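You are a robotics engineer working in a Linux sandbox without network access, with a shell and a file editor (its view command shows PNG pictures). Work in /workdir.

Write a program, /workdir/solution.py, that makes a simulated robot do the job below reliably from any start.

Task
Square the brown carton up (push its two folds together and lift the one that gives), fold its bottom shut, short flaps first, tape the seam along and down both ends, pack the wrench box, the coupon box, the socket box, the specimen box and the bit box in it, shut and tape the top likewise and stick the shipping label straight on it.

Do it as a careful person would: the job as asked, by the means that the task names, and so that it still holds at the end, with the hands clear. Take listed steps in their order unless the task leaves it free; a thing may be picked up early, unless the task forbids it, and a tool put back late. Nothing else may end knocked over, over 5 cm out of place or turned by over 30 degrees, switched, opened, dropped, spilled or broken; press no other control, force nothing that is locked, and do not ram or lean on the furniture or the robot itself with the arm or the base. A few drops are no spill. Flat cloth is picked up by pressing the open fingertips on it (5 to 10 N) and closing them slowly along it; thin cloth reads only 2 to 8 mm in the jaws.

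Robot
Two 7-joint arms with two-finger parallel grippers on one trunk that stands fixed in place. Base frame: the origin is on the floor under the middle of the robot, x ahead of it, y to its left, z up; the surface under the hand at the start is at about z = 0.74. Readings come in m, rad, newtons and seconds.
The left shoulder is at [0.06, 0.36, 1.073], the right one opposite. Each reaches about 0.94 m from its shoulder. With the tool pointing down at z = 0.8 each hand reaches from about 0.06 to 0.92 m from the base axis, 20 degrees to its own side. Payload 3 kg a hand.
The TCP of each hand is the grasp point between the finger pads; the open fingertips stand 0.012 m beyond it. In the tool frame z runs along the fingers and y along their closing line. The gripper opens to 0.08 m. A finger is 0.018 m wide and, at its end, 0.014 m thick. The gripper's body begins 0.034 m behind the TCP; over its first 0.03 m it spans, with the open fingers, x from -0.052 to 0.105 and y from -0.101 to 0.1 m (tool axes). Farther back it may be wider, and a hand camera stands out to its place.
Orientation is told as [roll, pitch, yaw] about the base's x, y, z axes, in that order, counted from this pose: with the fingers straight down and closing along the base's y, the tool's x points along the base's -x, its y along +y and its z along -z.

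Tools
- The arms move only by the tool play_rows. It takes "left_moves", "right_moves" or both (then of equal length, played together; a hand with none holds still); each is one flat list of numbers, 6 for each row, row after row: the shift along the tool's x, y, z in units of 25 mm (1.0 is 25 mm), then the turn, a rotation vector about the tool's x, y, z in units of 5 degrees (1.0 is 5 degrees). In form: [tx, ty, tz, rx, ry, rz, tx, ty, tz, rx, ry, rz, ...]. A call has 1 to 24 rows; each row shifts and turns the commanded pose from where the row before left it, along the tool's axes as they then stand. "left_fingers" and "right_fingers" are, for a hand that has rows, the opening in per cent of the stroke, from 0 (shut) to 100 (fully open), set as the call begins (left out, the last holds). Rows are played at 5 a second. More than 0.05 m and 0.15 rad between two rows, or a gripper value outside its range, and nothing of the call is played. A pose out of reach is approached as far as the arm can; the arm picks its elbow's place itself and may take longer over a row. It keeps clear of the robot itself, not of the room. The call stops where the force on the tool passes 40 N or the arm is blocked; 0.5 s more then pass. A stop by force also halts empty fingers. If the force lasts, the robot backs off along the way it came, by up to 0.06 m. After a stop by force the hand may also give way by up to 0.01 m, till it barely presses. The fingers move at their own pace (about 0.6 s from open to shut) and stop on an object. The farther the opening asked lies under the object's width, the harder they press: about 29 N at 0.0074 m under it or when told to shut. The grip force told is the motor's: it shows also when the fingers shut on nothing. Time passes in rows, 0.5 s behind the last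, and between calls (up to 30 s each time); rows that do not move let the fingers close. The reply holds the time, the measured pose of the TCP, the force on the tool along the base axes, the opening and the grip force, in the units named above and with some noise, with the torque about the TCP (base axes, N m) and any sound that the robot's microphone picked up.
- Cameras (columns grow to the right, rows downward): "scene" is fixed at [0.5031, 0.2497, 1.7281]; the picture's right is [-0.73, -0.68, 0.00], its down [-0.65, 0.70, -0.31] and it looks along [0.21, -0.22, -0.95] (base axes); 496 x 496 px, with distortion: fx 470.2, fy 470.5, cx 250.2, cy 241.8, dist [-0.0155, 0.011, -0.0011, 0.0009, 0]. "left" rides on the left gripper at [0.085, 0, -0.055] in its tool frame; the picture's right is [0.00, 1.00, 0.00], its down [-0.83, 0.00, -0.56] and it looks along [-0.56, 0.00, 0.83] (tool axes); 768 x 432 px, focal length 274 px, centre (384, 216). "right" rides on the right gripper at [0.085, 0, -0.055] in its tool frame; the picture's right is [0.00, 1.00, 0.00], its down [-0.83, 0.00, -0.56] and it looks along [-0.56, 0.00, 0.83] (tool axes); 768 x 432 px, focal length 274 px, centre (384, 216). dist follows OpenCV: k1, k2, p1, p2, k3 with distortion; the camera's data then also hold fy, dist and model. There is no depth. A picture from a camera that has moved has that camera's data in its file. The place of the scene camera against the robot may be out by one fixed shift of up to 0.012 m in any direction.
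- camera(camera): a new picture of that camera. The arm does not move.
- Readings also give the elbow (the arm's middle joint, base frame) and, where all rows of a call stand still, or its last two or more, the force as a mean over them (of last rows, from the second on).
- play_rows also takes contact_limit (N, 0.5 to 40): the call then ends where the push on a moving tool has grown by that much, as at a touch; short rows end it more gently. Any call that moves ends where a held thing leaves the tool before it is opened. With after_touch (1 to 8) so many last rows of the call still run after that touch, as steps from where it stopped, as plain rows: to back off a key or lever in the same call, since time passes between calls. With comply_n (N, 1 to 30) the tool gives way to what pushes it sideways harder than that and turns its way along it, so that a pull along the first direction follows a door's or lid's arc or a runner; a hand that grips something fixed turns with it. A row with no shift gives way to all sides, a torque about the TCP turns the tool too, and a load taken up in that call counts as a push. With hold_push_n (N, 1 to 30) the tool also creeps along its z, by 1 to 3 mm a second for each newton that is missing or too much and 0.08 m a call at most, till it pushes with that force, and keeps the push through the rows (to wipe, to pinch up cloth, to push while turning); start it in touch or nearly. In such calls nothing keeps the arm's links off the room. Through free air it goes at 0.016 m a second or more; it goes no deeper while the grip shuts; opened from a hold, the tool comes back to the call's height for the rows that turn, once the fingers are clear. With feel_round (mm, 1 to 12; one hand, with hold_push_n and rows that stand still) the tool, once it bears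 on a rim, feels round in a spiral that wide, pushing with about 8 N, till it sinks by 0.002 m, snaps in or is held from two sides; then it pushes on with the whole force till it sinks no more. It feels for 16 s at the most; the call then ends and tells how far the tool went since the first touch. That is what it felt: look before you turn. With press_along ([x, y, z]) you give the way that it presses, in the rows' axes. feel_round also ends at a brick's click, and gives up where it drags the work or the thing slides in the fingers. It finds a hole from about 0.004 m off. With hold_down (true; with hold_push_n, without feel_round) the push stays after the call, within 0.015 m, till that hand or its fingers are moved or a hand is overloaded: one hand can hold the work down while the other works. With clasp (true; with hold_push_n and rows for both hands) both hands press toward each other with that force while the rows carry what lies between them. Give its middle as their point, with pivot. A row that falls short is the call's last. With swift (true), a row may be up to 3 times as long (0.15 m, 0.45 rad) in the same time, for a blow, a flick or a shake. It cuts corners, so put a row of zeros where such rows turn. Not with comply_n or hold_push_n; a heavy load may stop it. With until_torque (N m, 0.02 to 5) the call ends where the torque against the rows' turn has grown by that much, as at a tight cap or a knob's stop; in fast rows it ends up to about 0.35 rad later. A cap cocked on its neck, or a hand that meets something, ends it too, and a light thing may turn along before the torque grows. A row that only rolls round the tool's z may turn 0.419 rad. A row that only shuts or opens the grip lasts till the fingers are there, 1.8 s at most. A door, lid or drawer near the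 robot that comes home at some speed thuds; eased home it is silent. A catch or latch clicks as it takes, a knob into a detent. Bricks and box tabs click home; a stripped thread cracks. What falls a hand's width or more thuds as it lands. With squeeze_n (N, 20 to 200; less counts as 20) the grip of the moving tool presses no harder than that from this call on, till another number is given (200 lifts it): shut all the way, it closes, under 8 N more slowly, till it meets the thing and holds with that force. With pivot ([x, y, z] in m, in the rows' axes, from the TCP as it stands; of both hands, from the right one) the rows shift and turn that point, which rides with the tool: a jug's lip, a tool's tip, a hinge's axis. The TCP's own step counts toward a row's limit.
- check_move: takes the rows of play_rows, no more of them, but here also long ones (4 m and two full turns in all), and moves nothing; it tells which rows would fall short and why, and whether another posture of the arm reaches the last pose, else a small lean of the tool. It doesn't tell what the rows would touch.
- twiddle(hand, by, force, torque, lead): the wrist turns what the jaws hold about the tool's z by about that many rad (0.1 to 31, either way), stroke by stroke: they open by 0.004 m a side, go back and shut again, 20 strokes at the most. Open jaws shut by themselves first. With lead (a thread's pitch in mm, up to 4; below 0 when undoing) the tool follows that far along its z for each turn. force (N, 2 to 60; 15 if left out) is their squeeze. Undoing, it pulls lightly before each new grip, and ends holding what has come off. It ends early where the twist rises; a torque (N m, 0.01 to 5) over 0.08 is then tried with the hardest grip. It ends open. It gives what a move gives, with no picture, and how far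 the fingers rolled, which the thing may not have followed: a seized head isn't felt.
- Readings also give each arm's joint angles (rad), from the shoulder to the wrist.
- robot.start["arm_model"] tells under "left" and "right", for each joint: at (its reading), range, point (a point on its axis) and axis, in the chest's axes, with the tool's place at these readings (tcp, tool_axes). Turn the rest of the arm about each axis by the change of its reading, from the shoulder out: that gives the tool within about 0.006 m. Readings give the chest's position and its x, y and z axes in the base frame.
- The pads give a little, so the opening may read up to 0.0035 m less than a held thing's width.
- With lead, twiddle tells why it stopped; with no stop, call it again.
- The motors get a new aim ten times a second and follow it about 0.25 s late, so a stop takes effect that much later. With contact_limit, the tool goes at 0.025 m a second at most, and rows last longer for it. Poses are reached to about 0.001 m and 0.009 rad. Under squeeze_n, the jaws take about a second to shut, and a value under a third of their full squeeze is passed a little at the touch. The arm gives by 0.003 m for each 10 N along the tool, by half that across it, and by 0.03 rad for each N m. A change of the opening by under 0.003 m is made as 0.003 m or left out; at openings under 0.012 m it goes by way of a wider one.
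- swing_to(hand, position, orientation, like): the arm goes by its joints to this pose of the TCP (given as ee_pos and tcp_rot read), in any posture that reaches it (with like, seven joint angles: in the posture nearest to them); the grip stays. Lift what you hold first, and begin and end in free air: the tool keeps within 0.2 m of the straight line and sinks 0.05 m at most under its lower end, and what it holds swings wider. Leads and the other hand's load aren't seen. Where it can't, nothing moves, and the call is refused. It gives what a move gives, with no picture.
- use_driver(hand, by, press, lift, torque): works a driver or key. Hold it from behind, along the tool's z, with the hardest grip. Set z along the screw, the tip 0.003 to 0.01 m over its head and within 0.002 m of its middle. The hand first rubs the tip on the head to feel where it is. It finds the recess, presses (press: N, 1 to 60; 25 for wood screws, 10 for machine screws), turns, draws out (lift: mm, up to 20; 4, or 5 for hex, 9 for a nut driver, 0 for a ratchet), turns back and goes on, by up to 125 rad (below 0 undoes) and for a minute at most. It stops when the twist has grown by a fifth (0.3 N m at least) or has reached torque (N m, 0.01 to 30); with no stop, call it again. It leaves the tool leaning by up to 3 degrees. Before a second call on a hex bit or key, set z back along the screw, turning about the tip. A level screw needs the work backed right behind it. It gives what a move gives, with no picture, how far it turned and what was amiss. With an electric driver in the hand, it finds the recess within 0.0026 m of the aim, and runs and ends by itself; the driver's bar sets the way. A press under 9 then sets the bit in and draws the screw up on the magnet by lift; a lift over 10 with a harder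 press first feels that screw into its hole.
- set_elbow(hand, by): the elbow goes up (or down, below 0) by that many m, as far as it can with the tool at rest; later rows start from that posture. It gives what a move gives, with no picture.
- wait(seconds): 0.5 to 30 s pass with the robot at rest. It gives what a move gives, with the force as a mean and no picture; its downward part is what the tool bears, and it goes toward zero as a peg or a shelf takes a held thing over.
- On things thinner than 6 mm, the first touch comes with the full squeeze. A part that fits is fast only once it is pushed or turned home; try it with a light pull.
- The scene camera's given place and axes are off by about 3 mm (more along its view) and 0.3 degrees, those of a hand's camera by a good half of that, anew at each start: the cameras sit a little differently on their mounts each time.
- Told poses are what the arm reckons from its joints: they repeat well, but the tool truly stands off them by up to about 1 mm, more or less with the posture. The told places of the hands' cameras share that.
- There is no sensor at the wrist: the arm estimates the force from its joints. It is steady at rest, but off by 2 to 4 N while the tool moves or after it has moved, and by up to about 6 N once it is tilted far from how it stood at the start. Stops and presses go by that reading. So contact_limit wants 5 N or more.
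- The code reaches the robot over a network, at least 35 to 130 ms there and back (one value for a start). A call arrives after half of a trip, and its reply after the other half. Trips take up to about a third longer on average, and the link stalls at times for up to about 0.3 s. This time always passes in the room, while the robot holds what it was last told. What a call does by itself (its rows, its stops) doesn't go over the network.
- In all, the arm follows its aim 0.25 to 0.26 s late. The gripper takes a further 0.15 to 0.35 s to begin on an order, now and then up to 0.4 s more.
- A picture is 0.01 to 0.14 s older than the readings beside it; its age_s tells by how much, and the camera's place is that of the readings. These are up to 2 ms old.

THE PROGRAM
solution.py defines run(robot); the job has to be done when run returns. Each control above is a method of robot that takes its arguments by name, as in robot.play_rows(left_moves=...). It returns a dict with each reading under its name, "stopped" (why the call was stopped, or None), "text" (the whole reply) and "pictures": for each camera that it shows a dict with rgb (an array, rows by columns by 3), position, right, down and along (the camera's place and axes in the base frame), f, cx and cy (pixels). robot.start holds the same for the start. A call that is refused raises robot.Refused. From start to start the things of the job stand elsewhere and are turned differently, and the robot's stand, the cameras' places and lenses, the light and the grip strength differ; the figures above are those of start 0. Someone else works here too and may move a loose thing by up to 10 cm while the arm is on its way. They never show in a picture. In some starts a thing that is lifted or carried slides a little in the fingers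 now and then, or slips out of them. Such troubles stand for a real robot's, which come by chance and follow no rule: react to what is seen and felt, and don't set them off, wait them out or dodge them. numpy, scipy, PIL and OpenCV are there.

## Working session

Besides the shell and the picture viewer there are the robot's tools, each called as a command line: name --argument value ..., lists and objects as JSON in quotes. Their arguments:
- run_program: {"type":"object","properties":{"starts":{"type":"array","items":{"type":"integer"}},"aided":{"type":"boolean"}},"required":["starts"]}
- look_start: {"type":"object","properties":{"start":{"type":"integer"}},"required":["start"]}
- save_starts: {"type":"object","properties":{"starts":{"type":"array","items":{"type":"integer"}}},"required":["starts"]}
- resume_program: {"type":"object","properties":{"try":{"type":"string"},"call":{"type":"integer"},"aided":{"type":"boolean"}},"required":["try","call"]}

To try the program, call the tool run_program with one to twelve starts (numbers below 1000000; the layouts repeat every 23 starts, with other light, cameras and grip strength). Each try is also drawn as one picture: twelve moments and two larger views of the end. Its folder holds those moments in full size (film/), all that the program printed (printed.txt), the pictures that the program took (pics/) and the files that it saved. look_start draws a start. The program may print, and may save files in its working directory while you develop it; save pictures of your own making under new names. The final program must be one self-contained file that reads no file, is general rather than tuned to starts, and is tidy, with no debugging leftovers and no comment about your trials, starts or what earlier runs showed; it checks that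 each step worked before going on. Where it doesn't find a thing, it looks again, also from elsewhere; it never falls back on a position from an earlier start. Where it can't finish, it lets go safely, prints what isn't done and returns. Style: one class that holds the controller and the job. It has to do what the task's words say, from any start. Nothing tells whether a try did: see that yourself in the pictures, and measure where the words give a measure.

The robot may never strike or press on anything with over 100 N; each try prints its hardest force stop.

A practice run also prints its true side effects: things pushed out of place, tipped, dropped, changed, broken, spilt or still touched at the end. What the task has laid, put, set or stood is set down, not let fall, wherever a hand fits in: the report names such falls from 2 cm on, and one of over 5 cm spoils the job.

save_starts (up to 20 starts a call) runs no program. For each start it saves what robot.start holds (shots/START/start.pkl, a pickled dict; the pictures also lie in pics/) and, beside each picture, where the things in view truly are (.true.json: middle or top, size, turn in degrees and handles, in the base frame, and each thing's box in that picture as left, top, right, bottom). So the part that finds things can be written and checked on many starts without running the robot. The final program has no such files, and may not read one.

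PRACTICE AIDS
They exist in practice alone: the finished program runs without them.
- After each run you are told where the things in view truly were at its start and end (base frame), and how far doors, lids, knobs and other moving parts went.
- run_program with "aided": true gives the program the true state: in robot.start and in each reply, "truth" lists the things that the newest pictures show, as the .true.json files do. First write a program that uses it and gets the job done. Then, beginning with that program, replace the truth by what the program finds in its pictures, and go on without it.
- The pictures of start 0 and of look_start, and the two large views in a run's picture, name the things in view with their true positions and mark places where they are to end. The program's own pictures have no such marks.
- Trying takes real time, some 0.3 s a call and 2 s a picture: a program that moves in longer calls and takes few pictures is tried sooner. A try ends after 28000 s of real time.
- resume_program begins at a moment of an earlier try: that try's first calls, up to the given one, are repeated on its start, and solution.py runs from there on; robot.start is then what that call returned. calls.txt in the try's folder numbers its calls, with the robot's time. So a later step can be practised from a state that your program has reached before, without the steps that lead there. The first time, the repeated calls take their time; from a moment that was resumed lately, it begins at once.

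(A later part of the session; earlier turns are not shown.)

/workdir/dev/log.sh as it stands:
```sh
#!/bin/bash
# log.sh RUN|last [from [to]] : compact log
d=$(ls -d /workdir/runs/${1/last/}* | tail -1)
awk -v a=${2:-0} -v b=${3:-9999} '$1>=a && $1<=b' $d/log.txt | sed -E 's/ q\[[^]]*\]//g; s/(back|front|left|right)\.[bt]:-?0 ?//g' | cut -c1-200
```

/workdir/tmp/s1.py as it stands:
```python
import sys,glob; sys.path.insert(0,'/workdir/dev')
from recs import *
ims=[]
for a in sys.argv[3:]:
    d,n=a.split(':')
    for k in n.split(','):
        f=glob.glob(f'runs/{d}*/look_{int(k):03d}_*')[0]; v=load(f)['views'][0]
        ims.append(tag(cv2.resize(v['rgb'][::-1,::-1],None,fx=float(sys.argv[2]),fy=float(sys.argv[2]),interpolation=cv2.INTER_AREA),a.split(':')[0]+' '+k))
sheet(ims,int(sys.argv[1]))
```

run_program --starts '[23,24,25,26,27,5,29,30]' --aided true

```text
start 23: the program ran to its end; ended at 756 s after 334 calls; force stops 0; side effects: none; picture: runs/054_start23/film.png
truly, at the start (base frame, m): brown carton middle [0.681, -0.005, 0.742], turned -91.0 degrees; wrench box middle [0.759, 0.342, 0.751], turned -6.0 degrees; brown carton inside top [0.639, -0.004, 0.818], turned -91.0 degrees; coupon box middle [0.698, 0.168, 0.752], turned -103.0 degrees; socket box middle [0.621, 0.214, 0.756], turned -81.0 degrees; specimen box middle [0.769, 0.22, 0.755], turned -82.0 degrees; bit box middle [0.856, 0.149, 0.754], turned -96.0 degrees; shipping label middle [0.939, -0.351, 0.815], turned -96.0 degrees; brown carton back bottom flap middle [0.593, -0.154, 0.751], turned to 0.0 degrees (shut 90.0, open 0.0); brown carton back wall middle [0.679, -0.155, 0.751], turned to 178.0 degrees (shut 90.0, open 0.0); brown carton back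 top flap middle [0.766, -0.156, 0.751], turned to 0.0 degrees (shut 90.0, open 0.0); red tape gun middle [0.739, -0.422, 0.769], turned 26.0 degrees; brown carton front bottom flap middle [0.595, -0.004, 0.742], turned to 0.0 degrees (shut 90.0, open 0.0); brown carton left bottom flap middle [0.599, 0.026, 0.748], turned to 0.0 degrees (shut 90.0, open 0.0); brown carton left wall middle [0.682, 0.025, 0.748], turned to 2.0 degrees (shut 90.0, open 0.0); brown carton front top flap middle [0.768, -0.006, 0.742], turned to 0.0 degrees (shut 90.0, open 0.0)
truly, at the end (base frame, m): brown carton middle [0.665, 0.008, 0.79], turned 0.0 degrees; wrench box middle [0.689, -0.096, 0.758], turned 0.0 degrees; brown carton inside top [0.664, -0.069, 0.748], turned 0.0 degrees; coupon box middle [0.62, -0.044, 0.759], turned -179.0 degrees; socket box middle [0.716, -0.049, 0.763], turned 1.0 degrees; specimen box middle [0.651, -0.097, 0.784], turned -179.0 degrees; bit box middle [0.707, -0.054, 0.793], turned -84.0 degrees; shipping label middle [0.941, -0.353, 0.815], turned -94.0 degrees; brown carton front top flap middle [0.665, -0.012, 0.871], turned to 31.7 degrees (shut 90.0, open 0.0); brown carton left top flap middle [0.598, -0.068, 0.836], turned to 87.3 degrees (shut 90.0, open 0.0); brown carton back top flap middle [0.668, -0.126, 0.871], turned to 31.3 degrees (shut 90.0, open 0.0); brown carton left wall middle [0.56, -0.068, 0.79], turned to 88.3 degrees (shut 90.0, open 0.0); brown carton right top flap middle [0.735, -0.07, 0.836], turned to 87.2 degrees (shut 90.0, open 0.0); brown carton back wall middle [0.668, -0.146, 0.79], turned to 91.7 degrees (shut 90.0, open 0.0); red tape gun middle [0.756, -0.394, 0.769], turned 15.0 degrees; brown carton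 front bottom flap middle [0.665, -0.03, 0.742], turned to 90.0 degrees (shut 90.0, open 0.0)
truly, parts that move: brown carton back bottom flap turns from 90 (shut) to 0 (open) degrees: 0 at the start, -2.2 to 90.4 on the way, 90 at the end; brown carton back wall turns from 90 (shut) to 0 (open) degrees: 178 at the start, 45 to 178 on the way, 91.7 at the end; brown carton back top flap turns from 90 (shut) to 0 (open) degrees: 0 at the start, -140.9 to 90 on the way, 31.3 at the end; brown carton front bottom flap turns from 90 (shut) to 0 (open) degrees: 0 at the start, 0 to 90.4 on the way, 90 at the end; brown carton left bottom flap turns from 90 (shut) to 0 (open) degrees: 0 at the start, 0 to 151.4 on the way, 89.7 at the end; brown carton left wall turns from 90 (shut) to 0 (open) degrees: 2 at the start, 2 to 96.3 on the way, 88.3 at the end; brown carton front top flap turns from 90 (shut) to 0 (open) degrees: 0 at the start, -143.6 to 90 on the way, 31.7 at the end; brown carton left top flap turns from 90 (shut) to 0 (open) degrees: 0 at the start, 0 to 115.2 on the way, 87.3 at the end
m [54 162] m [54 164] longer 4.8 wre f26 dip0 o0 y174; soc f16 dip0 o0 y99; cou f18 dip0 o0 y77; soc f105 dip0 o0 y100; spe f40 dip0 o0 y97; bit f19 dip6 o0 y174; 253 tape_seam:989 carton NOT FOUND [16] [16]
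m [60 170] m [69 260] @ 267 ['fetch_gun:896'] Trouble in fetch_gun: the gun has slid in the fingers
m [62 170] m [71 260] @ 285 ['fetch_gun:896'] Trouble in fetch_gun: the gun has slid in the fingers
m [57 166] m [67 260] @ 303 ['fetch_gun:896'] Trouble in fetch_gun: the gun has slid in the fingers
m [58 167] m [69 260] @ 321 ['fetch_gun:896'] Trouble in fetch_gun: the gun has slid in the fingers
@ 328 ['tape_seam:996'] Trouble in tape_seam: could not take the tape gun
Not done: tape the top, stick the label on

start 24: the program ran to its end; ended at 511 s after 232 calls; force stops 0; side effects: none; picture: runs/054_start24/film.png
truly, at the start (base frame, m): brown carton middle [0.737, -0.024, 0.742], turned -96.0 degrees; wrench box middle [0.685, 0.309, 0.751], turned -6.0 degrees; brown carton inside top [0.695, -0.02, 0.818], turned -96.0 degrees; coupon box middle [0.706, 0.167, 0.752], turned -84.0 degrees; socket box middle [0.604, 0.187, 0.756], turned -60.0 degrees; specimen box middle [0.796, 0.221, 0.755], turned -93.0 degrees; bit box middle [0.884, 0.154, 0.754], turned -110.0 degrees; shipping label middle [0.898, -0.281, 0.815], turned -98.0 degrees; brown carton back bottom flap middle [0.636, -0.164, 0.751], turned to 0.0 degrees (shut 90.0, open 0.0); brown carton right bottom flap middle [0.637, -0.195, 0.744], turned to -0.0 degrees (shut 90.0, open 0.0); brown carton left bottom flap middle [0.658, 0.014, 0.748], turned to 0.0 degrees (shut 90.0, open 0.0); brown carton front bottom flap middle [0.651, -0.015, 0.742], turned to 0.0 degrees (shut 90.0, open 0.0); brown carton back wall middle [0.722, -0.173, 0.751], turned to 178.0 degrees (shut 90.0, open 0.0); brown carton right wall middle [0.719, -0.203, 0.744], turned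 to 2.0 degrees (shut 90.0, open 0.0); brown carton left wall middle [0.74, 0.006, 0.748], turned to 2.0 degrees (shut 90.0, open 0.0); brown carton left top flap middle [0.822, -0.002, 0.748], turned to 0.0 degrees (shut 90.0, open 0.0)
truly, at the end (base frame, m): brown carton middle [0.667, 0.01, 0.79], turned 0.0 degrees; wrench box middle [0.689, -0.094, 0.758], turned 0.0 degrees; coupon box middle [0.624, -0.041, 0.759], turned -179.0 degrees; socket box middle [0.717, -0.046, 0.763], turned 1.0 degrees; specimen box middle [0.658, -0.094, 0.784], turned 180.0 degrees; bit box middle [0.918, 0.077, 0.754], turned -109.0 degrees; shipping label middle [0.898, -0.281, 0.815], turned -98.0 degrees; brown carton back top flap middle [0.669, -0.182, 0.839], turned to -88.2 degrees (shut 90.0, open 0.0); brown carton front top flap middle [0.667, 0.048, 0.841], turned to -85.2 degrees (shut 90.0, open 0.0); red tape gun middle [0.779, -0.486, 0.769], turned 2.0 degrees; brown carton back wall middle [0.669, -0.144, 0.79], turned to 91.2 degrees (shut 90.0, open 0.0); brown carton left top flap middle [0.561, -0.066, 0.872], turned to -0.0 degrees (shut 90.0, open 0.0); brown carton right top flap middle [0.775, -0.067, 0.872], turned to 0.0 degrees (shut 90.0, open 0.0); brown carton left wall middle [0.561, -0.066, 0.79], turned to 88.8 degrees (shut 90.0, open 0.0); brown carton front bottom flap middle [0.667, -0.028, 0.742], turned to 90.0 degrees (shut 90.0, open 0.0); label feeder middle [0.931, -0.285, 0.777], turned -98.0 degrees
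truly, parts that move: brown carton back bottom flap turns from 90 (shut) to 0 (open) degrees: 0 at the start, -2.2 to 90.4 on the way, 90 at the end; brown carton right bottom flap turns from 90 (shut) to 0 (open) degrees: -0 at the start, -0 to 150.2 on the way, 89.7 at the end; brown carton left bottom flap turns from 90 (shut) to 0 (open) degrees: 0 at the start, 0 to 152.3 on the way, 89.7 at the end; brown carton front bottom flap turns from 90 (shut) to 0 (open) degrees: 0 at the start, 0 to 90.4 on the way, 90 at the end; brown carton back wall turns from 90 (shut) to 0 (open) degrees: 178 at the start, 45 to 178 on the way, 91.2 at the end; brown carton right wall turns from 90 (shut) to 0 (open) degrees: 2 at the start, 2 to 135 on the way, 88.8 at the end; brown carton left wall turns from 90 (shut) to 0 (open) degrees: 2 at the start, 2 to 97.7 on the way, 88.8 at the end; brown carton left top flap turns from 90 (shut) to 0 (open) degrees: 0 at the start, 0 to 0 on the way, -0 at the end
m [59 170] m [59 172] longer 3.9 wre f32 dip0 o0 y174; cou f7 dip0 o0 y96; soc f42 dip0 o0 y121; spe f29 dip0 o0 y87; bit f11 dip10 o0 y161; @ 204 ['pack_box:1133', 'grip_box:1405', 'grip_box:1076'] Trouble in pack_box: the fingers missed the bit box
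@ 212 ['pack_box:1129', 'hover:1065', 'plan_grasp:1050'] Trouble in pack_box: the bit box is out of reach
@ 217 ['pack_box:1129', 'hover:1065', 'plan_grasp:1050'] Trouble in pack_box: the bit box is out of reach
@ 222 ['pack_box:1129', 'hover:1065', 'plan_grasp:1050'] Trouble in pack_box: the bit box is out of reach
@ 227 ['pack_box:1129', 'hover:1065', 'plan_grasp:1050'] Trouble in pack_box: the bit box is out of reach
@ 232 ['pack:1168'] Trouble in pack: could not pack the bit box
Not done: pack the boxes, shut the top, tape the top, stick the label on

start 25: the program ran to its end; ended at 315 s after 137 calls; force stops 0; side effects: none; picture: runs/054_start25/film.png
truly, at the start (base frame, m): brown carton middle [0.676, -0.018, 0.742], turned -89.0 degrees; wrench box middle [0.793, 0.32, 0.751], turned -2.0 degrees; brown carton inside top [0.634, -0.019, 0.818], turned -89.0 degrees; coupon box middle [0.707, 0.199, 0.752], turned -85.0 degrees; socket box middle [0.605, 0.168, 0.756], turned -106.0 degrees; specimen box middle [0.782, 0.198, 0.755], turned -104.0 degrees; bit box middle [0.899, 0.223, 0.754], turned -78.0 degrees; shipping label middle [0.863, -0.309, 0.815], turned -90.0 degrees; brown carton back bottom flap middle [0.594, -0.17, 0.751], turned to 0.0 degrees (shut 90.0, open 0.0); brown carton back wall middle [0.68, -0.168, 0.751], turned to 178.0 degrees (shut 90.0, open 0.0); brown carton front bottom flap middle [0.59, -0.02, 0.742], turned to 0.0 degrees (shut 90.0, open 0.0); brown carton left bottom flap middle [0.593, 0.01, 0.748], turned to 0.0 degrees (shut 90.0, open 0.0); brown carton back top flap middle [0.766, -0.166, 0.751], turned to 0.0 degrees (shut 90.0, open 0.0); brown carton left wall middle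 [0.676, 0.012, 0.748], turned to 2.0 degrees (shut 90.0, open 0.0); brown carton front top flap middle [0.763, -0.016, 0.742], turned to 0.0 degrees (shut 90.0, open 0.0); brown carton left top flap middle [0.758, 0.014, 0.748], turned to 0.0 degrees (shut 90.0, open 0.0)
truly, at the end (base frame, m): brown carton middle [0.652, 0.051, 0.864], turned 166.0 degrees; wrench box middle [0.793, 0.32, 0.751], turned -2.0 degrees; brown carton inside top [0.633, -0.023, 0.906], turned 166.0 degrees; coupon box middle [0.707, 0.199, 0.752], turned -85.0 degrees; socket box middle [0.605, 0.168, 0.756], turned -106.0 degrees; bit box middle [0.899, 0.223, 0.754], turned -78.0 degrees; shipping label middle [0.863, -0.309, 0.815], turned -90.0 degrees; brown carton front bottom flap middle [0.644, 0.022, 0.935], turned to 53.1 degrees (shut 90.0, open 0.0); brown carton left bottom flap middle [0.696, -0.038, 0.907], turned to 91.3 degrees (shut 90.0, open 0.0); brown carton back bottom flap middle [0.615, -0.066, 0.935], turned to 52.7 degrees (shut 90.0, open 0.0); brown carton right bottom flap middle [0.563, -0.007, 0.908], turned to 91.0 degrees (shut 90.0, open 0.0); brown carton left wall middle [0.733, -0.049, 0.864], turned to 87.4 degrees (shut 90.0, open 0.0); brown carton back wall middle [0.607, -0.096, 0.864], turned to 92.6 degrees (shut 90.0, open 0.0); brown carton right wall middle [0.526, 0.004, 0.864], turned to 87.4 degrees (shut 90.0, open 0.0); brown carton right top flap middle [0.526, 0.004, 0.782], turned to -0.0 degrees (shut 90.0, open 0.0); label feeder middle [0.896, -0.308, 0.777], turned -90.0 degrees
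truly, parts that move: brown carton back bottom flap turns from 90 (shut) to 0 (open) degrees: 0 at the start, -2.2 to 90 on the way, 52.7 at the end; brown carton back wall turns from 90 (shut) to 0 (open) degrees: 178 at the start, 45 to 178 on the way, 92.6 at the end; brown carton front bottom flap turns from 90 (shut) to 0 (open) degrees: 0 at the start, 0 to 90.3 on the way, 53.1 at the end; brown carton left bottom flap turns from 90 (shut) to 0 (open) degrees: 0 at the start, 0 to 151.5 on the way, 91.3 at the end; brown carton back top flap turns from 90 (shut) to 0 (open) degrees: 0 at the start, 0 to 2.4 on the way, 0.8 at the end; brown carton left wall turns from 90 (shut) to 0 (open) degrees: 2 at the start, 2 to 96.2 on the way, 87.4 at the end; brown carton front top flap turns from 90 (shut) to 0 (open) degrees: 0 at the start, 0 to 2.1 on the way, 2.1 at the end; brown carton left top flap turns from 90 (shut) to 0 (open) degrees: 0 at the start, 0 to 0 on the way, -0 at the end
m [53 166] m [48 244] @ 82 ['fetch_gun:896'] Trouble in fetch_gun: the gun has slid in the fingers
m [51 164] m [44 260] @ 100 ['fetch_gun:896'] Trouble in fetch_gun: the gun has slid in the fingers
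m [49 163] m [47 168] 119 roll_tape:958 heard: thud
longer -11.1 131 roll_tape:976 stopped in row 14 (right hand): the held thing left the tool; the commanded pose is now th
@ 131 ['tape_seam:997', 'roll_tape:976', 'roll:953'] Trouble in tape_seam: the move was stopped: stopped in row 14 (right hand): the held thing left the tool; the commanded pose is now the measured one
Not done: tape the bottom, turn the carton upright, pack the boxes, shut the top, tape the top, stick the label on

start 26: the program ran to its end; ended at 898 s after 400 calls; force stops 0; side effects: none; picture: runs/054_start26/film.png
truly, at the start (base frame, m): brown carton middle [0.662, 0.001, 0.742], turned -89.0 degrees; wrench box middle [0.759, 0.273, 0.751], turned 1.0 degrees; brown carton inside top [0.62, 0.0, 0.818], turned -89.0 degrees; coupon box middle [0.714, 0.175, 0.752], turned -77.0 degrees; socket box middle [0.638, 0.181, 0.756], turned -87.0 degrees; specimen box middle [0.794, 0.185, 0.755], turned -90.0 degrees; bit box middle [0.89, 0.154, 0.754], turned -86.0 degrees; shipping label middle [0.882, -0.305, 0.815], turned -117.0 degrees; brown carton back bottom flap middle [0.579, -0.151, 0.751], turned to 0.0 degrees (shut 90.0, open 0.0); brown carton back wall middle [0.665, -0.149, 0.751], turned to 178.0 degrees (shut 90.0, open 0.0); brown carton left bottom flap middle [0.578, 0.029, 0.748], turned to 0.0 degrees (shut 90.0, open 0.0); brown carton left wall middle [0.661, 0.031, 0.748], turned to 2.0 degrees (shut 90.0, open 0.0); brown carton front bottom flap middle [0.575, -0.001, 0.742], turned to 0.0 degrees (shut 90.0, open 0.0); brown carton back top flap middle [0.752, -0.147, 0.751], turned to 0.0 degrees (shut 90.0, open 0.0); brown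 carton left top flap middle [0.743, 0.033, 0.748], turned to 0.0 degrees (shut 90.0, open 0.0); brown carton front top flap middle [0.748, 0.003, 0.742], turned to 0.0 degrees (shut 90.0, open 0.0)
truly, at the end (base frame, m): brown carton middle [0.667, 0.012, 0.79], turned 1.0 degrees; shipping label middle [0.668, -0.023, 0.84], turned -89.0 degrees; brown carton back top flap middle [0.676, -0.104, 0.838], turned to 89.8 degrees (shut 90.0, open 0.0); brown carton front top flap middle [0.668, -0.027, 0.838], turned to 90.0 degrees (shut 90.0, open 0.0); brown carton back wall middle [0.677, -0.142, 0.79], turned to 92.5 degrees (shut 90.0, open 0.0); brown carton left top flap middle [0.603, -0.065, 0.834], turned to 89.7 degrees (shut 90.0, open 0.0); brown carton right top flap middle [0.74, -0.065, 0.834], turned to 89.7 degrees (shut 90.0, open 0.0); brown carton left wall middle [0.565, -0.068, 0.79], turned to 87.5 degrees (shut 90.0, open 0.0); brown carton right wall middle [0.779, -0.062, 0.79], turned to 87.5 degrees (shut 90.0, open 0.0); label feeder middle [0.911, -0.32, 0.777], turned -117.0 degrees; red tape gun middle [0.778, -0.485, 0.769], turned 15.0 degrees
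truly, parts that move: brown carton back bottom flap turns from 90 (shut) to 0 (open) degrees: 0 at the start, -2.2 to 90.3 on the way, 90 at the end; brown carton back wall turns from 90 (shut) to 0 (open) degrees: 178 at the start, 45 to 178 on the way, 92.5 at the end; brown carton left bottom flap turns from 90 (shut) to 0 (open) degrees: 0 at the start, 0 to 151.4 on the way, 89.7 at the end; brown carton left wall turns from 90 (shut) to 0 (open) degrees: 2 at the start, 2 to 96.8 on the way, 87.5 at the end; brown carton front bottom flap turns from 90 (shut) to 0 (open) degrees: 0 at the start, 0 to 90.4 on the way, 90 at the end; brown carton back top flap turns from 90 (shut) to 0 (open) degrees: 0 at the start, -141.7 to 90.1 on the way, 89.8 at the end; brown carton left top flap turns from 90 (shut) to 0 (open) degrees: 0 at the start, 0 to 113.4 on the way, 89.7 at the end; brown carton front top flap turns from 90 (shut) to 0 (open) degrees: 0 at the start, -143.8 to 90.2 on the way, 90 at the end
3 survey:620 wrench NOT FOUND [20 77] [13 60] [11 43]
34 work_carton:651 carton NOT FOUND [9] [12]
m [52 162] m [50 163] longer 1.8 wre f9 dip13 o0 y1; soc f7 dip0 o0 y93; cou f7 dip8 o0 y103; soc f130 dip0 o0 y94; spe f20 dip0 o0 y90; bit f31 dip10 o0 y4; m [58 165] m [58 168] longer 3.4 324 tape_seam:989 carton NOT FOUND [16] [16]
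m [59 163] m [57 164] longer 4.4 378 take_label:1236 label NOT FOUND [28 63 1]
label [42 74] [-3 40] -0.7; label [36 78] [-3 43] -0.7; The carton is packed, taped and labelled.

start 27: the program ran to its end; ended at 22 s after 12 calls; force stops 0; side effects: none; picture: runs/054_start27/film.png
truly, at the start (base frame, m): brown carton middle [0.717, -0.027, 0.742], turned -96.0 degrees; wrench box middle [0.71, 0.318, 0.751], turned 29.0 degrees; brown carton inside top [0.675, -0.023, 0.818], turned -96.0 degrees; coupon box middle [0.7, 0.163, 0.752], turned -99.0 degrees; socket box middle [0.597, 0.169, 0.756], turned -92.0 degrees; specimen box middle [0.789, 0.174, 0.755], turned -96.0 degrees; bit box middle [0.867, 0.165, 0.754], turned -54.0 degrees; shipping label middle [0.958, -0.336, 0.815], turned -86.0 degrees; brown carton back bottom flap middle [0.615, -0.167, 0.751], turned to 0.0 degrees (shut 90.0, open 0.0); brown carton back wall middle [0.701, -0.176, 0.751], turned to 178.0 degrees (shut 90.0, open 0.0); brown carton back top flap middle [0.787, -0.185, 0.751], turned to 0.0 degrees (shut 90.0, open 0.0); brown carton front bottom flap middle [0.631, -0.018, 0.742], turned to 0.0 degrees (shut 90.0, open 0.0); brown carton left bottom flap middle [0.638, 0.011, 0.748], turned to 0.0 degrees (shut 90.0, open 0.0); brown carton left wall middle [0.72, 0.003, 0.748], turned to 2.0 degrees (shut 90.0, open 0.0); brown carton front top flap middle [0.803, -0.036, 0.742], turned to 0.0 degrees (shut 90.0, open 0.0); brown carton left top flap middle [0.802, -0.006, 0.748], turned to 0.0 degrees (shut 90.0, open 0.0)
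truly, at the end (base frame, m): brown carton middle [0.717, -0.027, 0.742], turned -96.0 degrees; wrench box middle [0.71, 0.318, 0.751], turned 29.0 degrees; brown carton inside top [0.675, -0.023, 0.818], turned -96.0 degrees; coupon box middle [0.7, 0.163, 0.752], turned -99.0 degrees; socket box middle [0.597, 0.169, 0.756], turned -92.0 degrees; specimen box middle [0.789, 0.174, 0.755], turned -96.0 degrees; bit box middle [0.867, 0.165, 0.754], turned -54.0 degrees; shipping label middle [0.958, -0.336, 0.815], turned -86.0 degrees; brown carton back bottom flap middle [0.615, -0.167, 0.751], turned to 0.0 degrees (shut 90.0, open 0.0); brown carton back wall middle [0.701, -0.176, 0.751], turned to 178.0 degrees (shut 90.0, open 0.0); brown carton back top flap middle [0.787, -0.185, 0.751], turned to 0.0 degrees (shut 90.0, open 0.0); brown carton left bottom flap middle [0.638, 0.011, 0.748], turned to 0.0 degrees (shut 90.0, open 0.0); brown carton front bottom flap middle [0.631, -0.018, 0.742], turned to 0.0 degrees (shut 90.0, open 0.0); brown carton left wall middle [0.72, 0.003, 0.748], turned to 2.0 degrees (shut 90.0, open 0.0)
truly, parts that move: brown carton back bottom flap turns from 90 (shut) to 0 (open) degrees: 0 at the start, 0 to 0 on the way, 0 at the end; brown carton back wall turns from 90 (shut) to 0 (open) degrees: 178 at the start, 178 to 178 on the way, 178 at the end; brown carton back top flap turns from 90 (shut) to 0 (open) degrees: 0 at the start, 0 to 0 on the way, 0 at the end; brown carton front bottom flap turns from 90 (shut) to 0 (open) degrees: 0 at the start, 0 to 0 on the way, 0 at the end; brown carton left bottom flap turns from 90 (shut) to 0 (open) degrees: 0 at the start, 0 to 0 on the way, 0 at the end; brown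 carton left wall turns from 90 (shut) to 0 (open) degrees: 2 at the start, 2 to 2 on the way, 2 at the end; brown carton front top flap turns from 90 (shut) to 0 (open) degrees: 0 at the start, 0 to 0 on the way, 0 at the end; brown carton left top flap turns from 90 (shut) to 0 (open) degrees: 0 at the start, 0 to 0 on the way, 0 at the end
3 survey:620 bit NOT FOUND [17 77] [18 78] [17 78]
6 survey:620 bit NOT FOUND [17 75] [19 76] [17 77]
9 survey:620 bit NOT FOUND [17 81] [16 78] [17 80]
12 survey:620 bit NOT FOUND [17 76] [19 75] [17 78]
@ 12 ['survey:622'] Trouble in survey: the bit box: something is not to be seen
Not done: find the things, square the carton up, shut the bottom, tape the bottom, turn the carton upright, pack the boxes, shut the top, tape the top, stick the label on

start 5: the program ran to its end; ended at 769 s after 340 calls; force stops 0; side effects: none; picture: runs/054_start5/film.png
truly, at the start (base frame, m): brown carton middle [0.705, -0.013, 0.742], turned -102.0 degrees; wrench box middle [0.825, 0.312, 0.751], turned -19.0 degrees; brown carton inside top [0.664, -0.004, 0.818], turned -102.0 degrees; coupon box middle [0.706, 0.184, 0.752], turned -81.0 degrees; socket box middle [0.621, 0.253, 0.756], turned -85.0 degrees; specimen box middle [0.772, 0.208, 0.755], turned -93.0 degrees; bit box middle [0.861, 0.204, 0.754], turned -105.0 degrees; shipping label middle [0.908, -0.29, 0.815], turned -90.0 degrees; brown carton back bottom flap middle [0.59, -0.142, 0.751], turned to 0.0 degrees (shut 90.0, open 0.0); magnifying glass middle [0.27, 0.87, 0.809], turned 95.0 degrees; brown carton back wall middle [0.675, -0.16, 0.751], turned to 178.0 degrees (shut 90.0, open 0.0); brown carton front bottom flap middle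 [0.621, 0.005, 0.742], turned to 0.0 degrees (shut 90.0, open 0.0); brown carton back top flap middle [0.76, -0.177, 0.751], turned to 0.0 degrees (shut 90.0, open 0.0); brown carton left bottom flap middle [0.63, 0.033, 0.748], turned to 0.0 degrees (shut 90.0, open 0.0); brown carton left wall middle [0.711, 0.017, 0.748], turned to 2.0 degrees (shut 90.0, open 0.0); brown carton front top flap middle [0.79, -0.03, 0.742], turned to 0.0 degrees (shut 90.0, open 0.0)
truly, at the end (base frame, m): brown carton middle [0.665, 0.009, 0.79], turned 3.0 degrees; shipping label middle [0.677, -0.029, 0.84], turned -88.0 degrees; brown carton front top flap middle [0.667, -0.029, 0.838], turned to 90.0 degrees (shut 90.0, open 0.0); brown carton back top flap middle [0.676, -0.106, 0.838], turned to 89.9 degrees (shut 90.0, open 0.0); brown carton back wall middle [0.678, -0.144, 0.79], turned to 92.3 degrees (shut 90.0, open 0.0); brown carton left top flap middle [0.603, -0.069, 0.834], turned to 89.7 degrees (shut 90.0, open 0.0); brown carton right top flap middle [0.74, -0.066, 0.834], turned to 89.7 degrees (shut 90.0, open 0.0); brown carton left wall middle [0.565, -0.073, 0.79], turned to 87.7 degrees (shut 90.0, open 0.0); brown carton right wall middle [0.778, -0.062, 0.79], turned to 87.7 degrees (shut 90.0, open 0.0); label feeder middle [0.941, -0.29, 0.777], turned -90.0 degrees; red tape gun middle [0.756, -0.514, 0.769], turned 16.0 degrees; leaflet middle [1.023, 0.064, 0.873], turned -89.0 degrees
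truly, parts that move: brown carton back bottom flap turns from 90 (shut) to 0 (open) degrees: 0 at the start, -2.1 to 90.3 on the way, 90 at the end; brown carton back wall turns from 90 (shut) to 0 (open) degrees: 178 at the start, 45 to 178 on the way, 92.3 at the end; brown carton front bottom flap turns from 90 (shut) to 0 (open) degrees: 0 at the start, 0 to 90.4 on the way, 90 at the end; brown carton back top flap turns from 90 (shut) to 0 (open) degrees: 0 at the start, -143.2 to 90.1 on the way, 89.9 at the end; brown carton left bottom flap turns from 90 (shut) to 0 (open) degrees: 0 at the start, 0 to 153.3 on the way, 89.7 at the end; brown carton left wall turns from 90 (shut) to 0 (open) degrees: 2 at the start, 2 to 96 on the way, 87.7 at the end; brown carton front top flap turns from 90 (shut) to 0 (open) degrees: 0 at the start, -143 to 90.1 on the way, 90 at the end; brown carton left top flap turns from 90 (shut) to 0 (open) degrees: 0 at the start, 0 to 114.2 on the way, 89.7 at the end
m [50 155] m [50 156] longer 0.6 wre f25 dip0 o0 y161; 151 grip_box:1077 stopped in row 4 (left hand): the held thing left the tool; the commanded pose is now the 
@ 151 ['pack_box:1133', 'grip_box:1405', 'grip_box:1077'] Trouble in pack_box: the move was stopped: stopped in row 4 (left hand): the held thing left the tool; the commanded pose is now the measured one
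wre f24 dip0 o0 y161; spe f6 dip0 o0 y88; cou f29 dip0 o0 y99; soc f86 dip0 o0 y95; spe f83 dip0 o0 y88; bit f36 dip4 o0 y165; m [56 158] m [56 162] longer 2.5 318 take_label:1236 label NOT FOUND [25 42 2]
label [39 83] [7 39] -0.7; label [36 68] [8 37] -0.7; The carton is packed, taped and labelled.

start 29: the program ran to its end; ended at 721 s after 315 calls; force stops 0; side effects: none; picture: runs/054_start29/film.png
truly, at the start (base frame, m): wrench box middle [0.793, 0.303, 0.751], turned 28.0 degrees; brown carton inside top [0.681, 0.001, 0.818], turned -112.0 degrees; coupon box middle [0.709, 0.163, 0.752], turned -81.0 degrees; socket box middle [0.633, 0.235, 0.756], turned -97.0 degrees; specimen box middle [0.781, 0.18, 0.755], turned -72.0 degrees; bit box middle [0.885, 0.118, 0.754], turned -72.0 degrees; shipping label middle [0.939, -0.333, 0.815], turned -94.0 degrees; brown carton back bottom flap middle [0.583, -0.122, 0.751], turned to 0.0 degrees (shut 90.0, open 0.0); brown carton right bottom flap middle [0.575, -0.151, 0.744], turned to -0.0 degrees (shut 90.0, open 0.0); brown carton back wall middle [0.663, -0.154, 0.751], turned to 178.0 degrees (shut 90.0, open 0.0); brown carton back top flap middle [0.743, -0.186, 0.751], turned to 0.0 degrees (shut 90.0, open 0.0); brown carton left bottom flap middle [0.654, 0.044, 0.748], turned to 0.0 degrees (shut 90.0, open 0.0); brown carton front bottom flap middle [0.64, 0.017, 0.742], turned to 0.0 degrees (shut 90.0, open 0.0); brown carton left wall middle [0.731, 0.013, 0.748], turned to 2.0 degrees (shut 90.0, open 0.0); brown carton front top flap middle [0.8, -0.048, 0.742], turned to 0.0 degrees (shut 90.0, open 0.0); brown carton left top flap middle [0.807, -0.018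, 0.748], turned to 0.0 degrees (shut 90.0, open 0.0)
truly, at the end (base frame, m): brown carton middle [0.666, 0.005, 0.79], turned 0.0 degrees; shipping label middle [0.664, -0.034, 0.84], turned -90.0 degrees; brown carton front top flap middle [0.666, -0.033, 0.838], turned to 90.2 degrees (shut 90.0, open 0.0); brown carton back top flap middle [0.668, -0.11, 0.838], turned to 90.1 degrees (shut 90.0, open 0.0); brown carton right top flap middle [0.736, -0.072, 0.834], turned to 89.9 degrees (shut 90.0, open 0.0); brown carton left top flap middle [0.598, -0.071, 0.834], turned to 89.9 degrees (shut 90.0, open 0.0); brown carton right wall middle [0.774, -0.071, 0.79], turned to 88.9 degrees (shut 90.0, open 0.0); brown carton back wall middle [0.668, -0.148, 0.79], turned to 91.1 degrees (shut 90.0, open 0.0); brown carton left wall middle [0.56, -0.072, 0.79], turned to 88.9 degrees (shut 90.0, open 0.0); leaflet middle [1.051, 0.007, 0.873], turned -87.0 degrees; label feeder middle [0.972, -0.335, 0.777], turned -94.0 degrees
truly, parts that move: brown carton back bottom flap turns from 90 (shut) to 0 (open) degrees: 0 at the start, -2.2 to 90.4 on the way, 90 at the end; brown carton right bottom flap turns from 90 (shut) to 0 (open) degrees: -0 at the start, -0 to 151 on the way, 89.7 at the end; brown carton back wall turns from 90 (shut) to 0 (open) degrees: 178 at the start, 45 to 178 on the way, 91.1 at the end; brown carton back top flap turns from 90 (shut) to 0 (open) degrees: 0 at the start, -140.3 to 90.3 on the way, 90.1 at the end; brown carton left bottom flap turns from 90 (shut) to 0 (open) degrees: 0 at the start, 0 to 151.7 on the way, 89.7 at the end; brown carton front bottom flap turns from 90 (shut) to 0 (open) degrees: 0 at the start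, 0 to 90.4 on the way, 90 at the end; brown carton left wall turns from 90 (shut) to 0 (open) degrees: 2 at the start, 2 to 97.8 on the way, 88.9 at the end; brown carton front top flap turns from 90 (shut) to 0 (open) degrees: 0 at the start, -144 to 90.3 on the way, 90.2 at the end
m [49 158] m [47 159] longer 1.6 wre f29 dip0 o0 y28; spe f11 dip0 o0 y107; cou f24 dip0 o0 y99; soc f98 dip0 o0 y83; spe finf dip0 o0 y107; bit f8 dip16 o-15 y17; m [50 153] m [48 155] longer 4.0 304 take_label:1236 label NOT FOUND [13 55 8]
label [40 85] [-3 37] -0.0; @ 312 ['stick_label:1274', 'go:443', 'move:418'] Trouble in stick_label: the controller broke the call off; the robot may have moved
Not done: stick the label on

start 30: the program ran to its end; ended at 310 s after 141 calls; force stops 0; side effects: none; picture: runs/054_start30/film.png
truly, at the start (base frame, m): brown carton middle [0.69, -0.053, 0.742], turned -65.0 degrees; wrench box middle [0.796, 0.321, 0.751], turned -22.0 degrees; brown carton inside top [0.652, -0.071, 0.818], turned -65.0 degrees; coupon box middle [0.721, 0.204, 0.752], turned -77.0 degrees; socket box middle [0.613, 0.258, 0.756], turned -108.0 degrees; specimen box middle [0.795, 0.171, 0.755], turned -85.0 degrees; bit box middle [0.901, 0.129, 0.754], turned -84.0 degrees; shipping label middle [0.872, -0.319, 0.815], turned -102.0 degrees; brown carton back bottom flap middle [0.677, -0.226, 0.751], turned to 0.0 degrees (shut 90.0, open 0.0); brown carton back wall middle [0.755, -0.189, 0.751], turned to 178.0 degrees (shut 90.0, open 0.0); brown carton front bottom flap middle [0.612, -0.09, 0.742], turned to 0.0 degrees (shut 90.0, open 0.0); brown carton left bottom flap middle [0.603, -0.061, 0.748], turned to 0.0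 degrees (shut 90.0, open 0.0); brown carton left wall middle [0.677, -0.026, 0.748], turned to 2.0 degrees (shut 90.0, open 0.0); brown carton back top flap middle [0.833, -0.151, 0.751], turned to 0.0 degrees (shut 90.0, open 0.0); label feeder middle [0.904, -0.326, 0.777], turned -102.0 degrees; brown carton left top flap middle [0.752, 0.009, 0.748], turned to 0.0 degrees (shut 90.0, open 0.0)
truly, at the end (base frame, m): brown carton middle [0.671, 0.015, 0.864], turned -180.0 degrees; wrench box middle [0.796, 0.321, 0.751], turned -22.0 degrees; brown carton inside top [0.671, -0.062, 0.906], turned -180.0 degrees; coupon box middle [0.721, 0.204, 0.752], turned -77.0 degrees; socket box middle [0.613, 0.258, 0.756], turned -108.0 degrees; specimen box middle [0.795, 0.171, 0.755], turned -85.0 degrees; bit box middle [0.901, 0.129, 0.754], turned -84.0 degrees; shipping label middle [0.872, -0.319, 0.815], turned -102.0 degrees; brown carton right bottom flap middle [0.599, -0.064, 0.907], turned to 91.2 degrees (shut 90.0, open 0.0); brown carton back bottom flap middle [0.665, -0.108, 0.935], turned to 53.3 degrees (shut 90.0, open 0.0); brown carton front bottom flap middle [0.671, -0.016, 0.935], turned to 53.2 degrees (shut 90.0, open 0.0); brown carton right wall middle [0.561, -0.063, 0.864], turned to 87.4 degrees (shut 90.0, open 0.0); brown carton left bottom flap middle [0.737, -0.06, 0.906], turned to 93.4 degrees (shut 90.0, open 0.0); brown carton back wall middle [0.665, -0.139, 0.864], turned to 92.6 degrees (shut 90.0, open 0.0); brown carton right top flap middle [0.561, -0.062, 0.782], turned to -0.0 degrees (shut 90.0, open 0.0); brown carton left wall middle [0.775, -0.062, 0.864], turned to 87.4 degrees (shut 90.0, open 0.0)
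truly, parts that move: brown carton back bottom flap turns from 90 (shut) to 0 (open) degrees: 0 at the start, -2.3 to 90.3 on the way, 53.3 at the end; brown carton back wall turns from 90 (shut) to 0 (open) degrees: 178 at the start, 45 to 178 on the way, 92.6 at the end; brown carton front bottom flap turns from 90 (shut) to 0 (open) degrees: 0 at the start, 0 to 90.2 on the way, 53.2 at the end; brown carton left bottom flap turns from 90 (shut) to 0 (open) degrees: 0 at the start, 0 to 154.9 on the way, 93.4 at the end; brown carton left wall turns from 90 (shut) to 0 (open) degrees: 2 at the start, 2 to 95.8 on the way, 87.4 at the end; brown carton back top flap turns from 90 (shut) to 0 (open) degrees: 0 at the start, 0 to 2.2 on the way, 1.6 at the end; brown carton left top flap turns from 90 (shut) to 0 (open) degrees: 0 at the start, 0 to 0 on the way, -0 at the end; brown carton front top flap turns from 90 (shut) to 0 (open) degrees: 0 at the start, 0 to 1 on the way, 1 at the end
m [57 164] 88 fetch_gun:891 right hand out of reach, approached as far as the arm can: row 10 (row 10: the arm is stre
@ 88 ['fetch_gun:891', 'go:443', 'move:418'] Trouble in fetch_gun: the right hand fell short of its pose
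m [54 169] 102 fetch_gun:891 right hand out of reach, approached as far as the arm can: row 9 (row 9: the arm is stretc
@ 102 ['fetch_gun:891', 'go:443', 'move:418'] Trouble in fetch_gun: the right hand fell short of its pose
m [56 168] 116 fetch_gun:891 right hand out of reach, approached as far as the arm can: row 9 (row 9: the arm is stretc
@ 116 ['fetch_gun:891', 'go:443', 'move:418'] Trouble in fetch_gun: the right hand fell short of its pose
m [54 168] 130 fetch_gun:891 right hand out of reach, approached as far as the arm can: row 9 (row 9: the arm is stretc
@ 130 ['fetch_gun:891', 'go:443', 'move:418'] Trouble in fetch_gun: the right hand fell short of its pose
@ 135 ['tape_seam:996'] Trouble in tape_seam: could not take the tape gun
Not done: tape the bottom, turn the carton upright, pack the boxes, shut the top, tape the top, stick the label on
```

```bash
cd /workdir && ls runs/054_start25/*.pkl | sed 's/.*look_//; s/.pkl//' | tr '\n' ' '; python3 tmp/s1.py 3 0.6 054_start23:263,267 054_start25:78,82,100,118; dev/log.sh 054_start25 66 137 | cut -c1-140 | sed 's/ back.*//; s/heard: //' | grep -vE "look |put_gun" | awk '$1>110 || /ok|NOT/'
```

```text
002_survey 003_survey 005_raise_walls 006_raise_walls 022_work_carton 023_work_carton 034_work_carton 035_work_carton 044_work_carton 045_work_carton 056_turn_lengthwise 057_turn_lengthwise 064_work_carton 065_work_carton 070_tape_seam 071_tape_seam 074_fetch_gun 078_fetch_gun 082_fetch_gun 092_fetch_gun 096_fetch_gun 100_fetch_gun 110_fetch_gun 114_fetch_gun 118_fetch_gun 71 tape_seam:989 carton ok [19] [0.670 -0.060] -3.1 moved [-1 -1] err [0.2 1.5] -0.6d
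74 fetch_gun:882 gun ok [26 81] [0.916 -0.540] 5.2 moved [-1 3] err [2.1 0.1] 0.2d 
92 fetch_gun:882 gun ok [27 81] [0.917 -0.540] 5.8 moved [1 1] err [1.8 -0.8] -0.2d 
110 fetch_gun:882 gun ok [26 81] [0.918 -0.538] 6.4 moved [1 1] err [2.0 0.3] 0.4d 
111 fetch_gun:883 262s r e[0.8 -0.4 -0.5] F[-1 0 1] g60.1
112 fetch_gun:884 264s r e[0.8 -0.1 -0.5] F[1 -0 -2] g60.1
113 fetch_gun:885 266s r e[0.6 0.1 -0.2] F[1 -1 -2] g22.1
115 fetch_gun:890 268s r e[1.1 -0.8 -0.8] F[-1 -1 -6] g22.1
116 fetch_gun:891 274s r e[0.1 -1.9 0.6] F[-2 1 -6] g22.1
117 fetch_gun:891 277s r e[-1.6 -0.6 0.2] F[-0 0 -5] g22.1
119 roll_tape:958 279s r e[-1.4 -0.8 2.2] F[0 -1 -0] g22.9 thud
120 roll_tape:959 281s r e[-1.3 -1.3 4.1] F[2 2 4] g22.1
121 roll_tape:960 285s r e[-1.1 -1.1 0.8] F[1 1 -6] g22.9
122 roll_tape:962 287s r e[-1.2 -0.8 0.7] F[1 1 -6] g22.9
123 roll_tape:962 288s r e[-1.4 -1.3 0.7] F[0 1 -6] g22.9
124 roll_tape:962 289s r e[-1.3 -0.5 0.9] F[1 1 -6] g22.9
125 roll_tape:962 290s r e[-1.3 -1.5 0.7] F[2 0 -6] g22.9
126 roll_tape:968 293s r e[-1.2 -1.3 0.9] F[2 1 -6] g24.6
127 roll_tape:971 294s l e[-1.1 -0.5 0.2] F[-1 1 2] g50.2
128 roll_tape:972 296s l e[-1.5 0.2 0.0] F[-0 -0 2] g50.0
129 roll_tape:973 298s l e[-1.2 1.4 1.4] F[-6 3 3] g80.0
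130 roll_tape:974 300s l e[-1.2 0.2 3.8] F[-6 2 10] g79.8
131 roll_tape:976 303s r e[58.4 -5.0 2.2] F[-0 -0 -1] g0.0 stopped in row 14 (right hand): the held thing left the tool; the commanded pose 
132 withdraw:465 305s l e[-0.9 0.4 5.5] F[-3 1 3] g80.0
133 withdraw:466 306s l e[-1.0 0.1 3.5] F[-3 1 -1] g80.0
134 withdraw:467 307s l e[-0.9 0.2 3.3] F[-3 3 -1] g80.0
```

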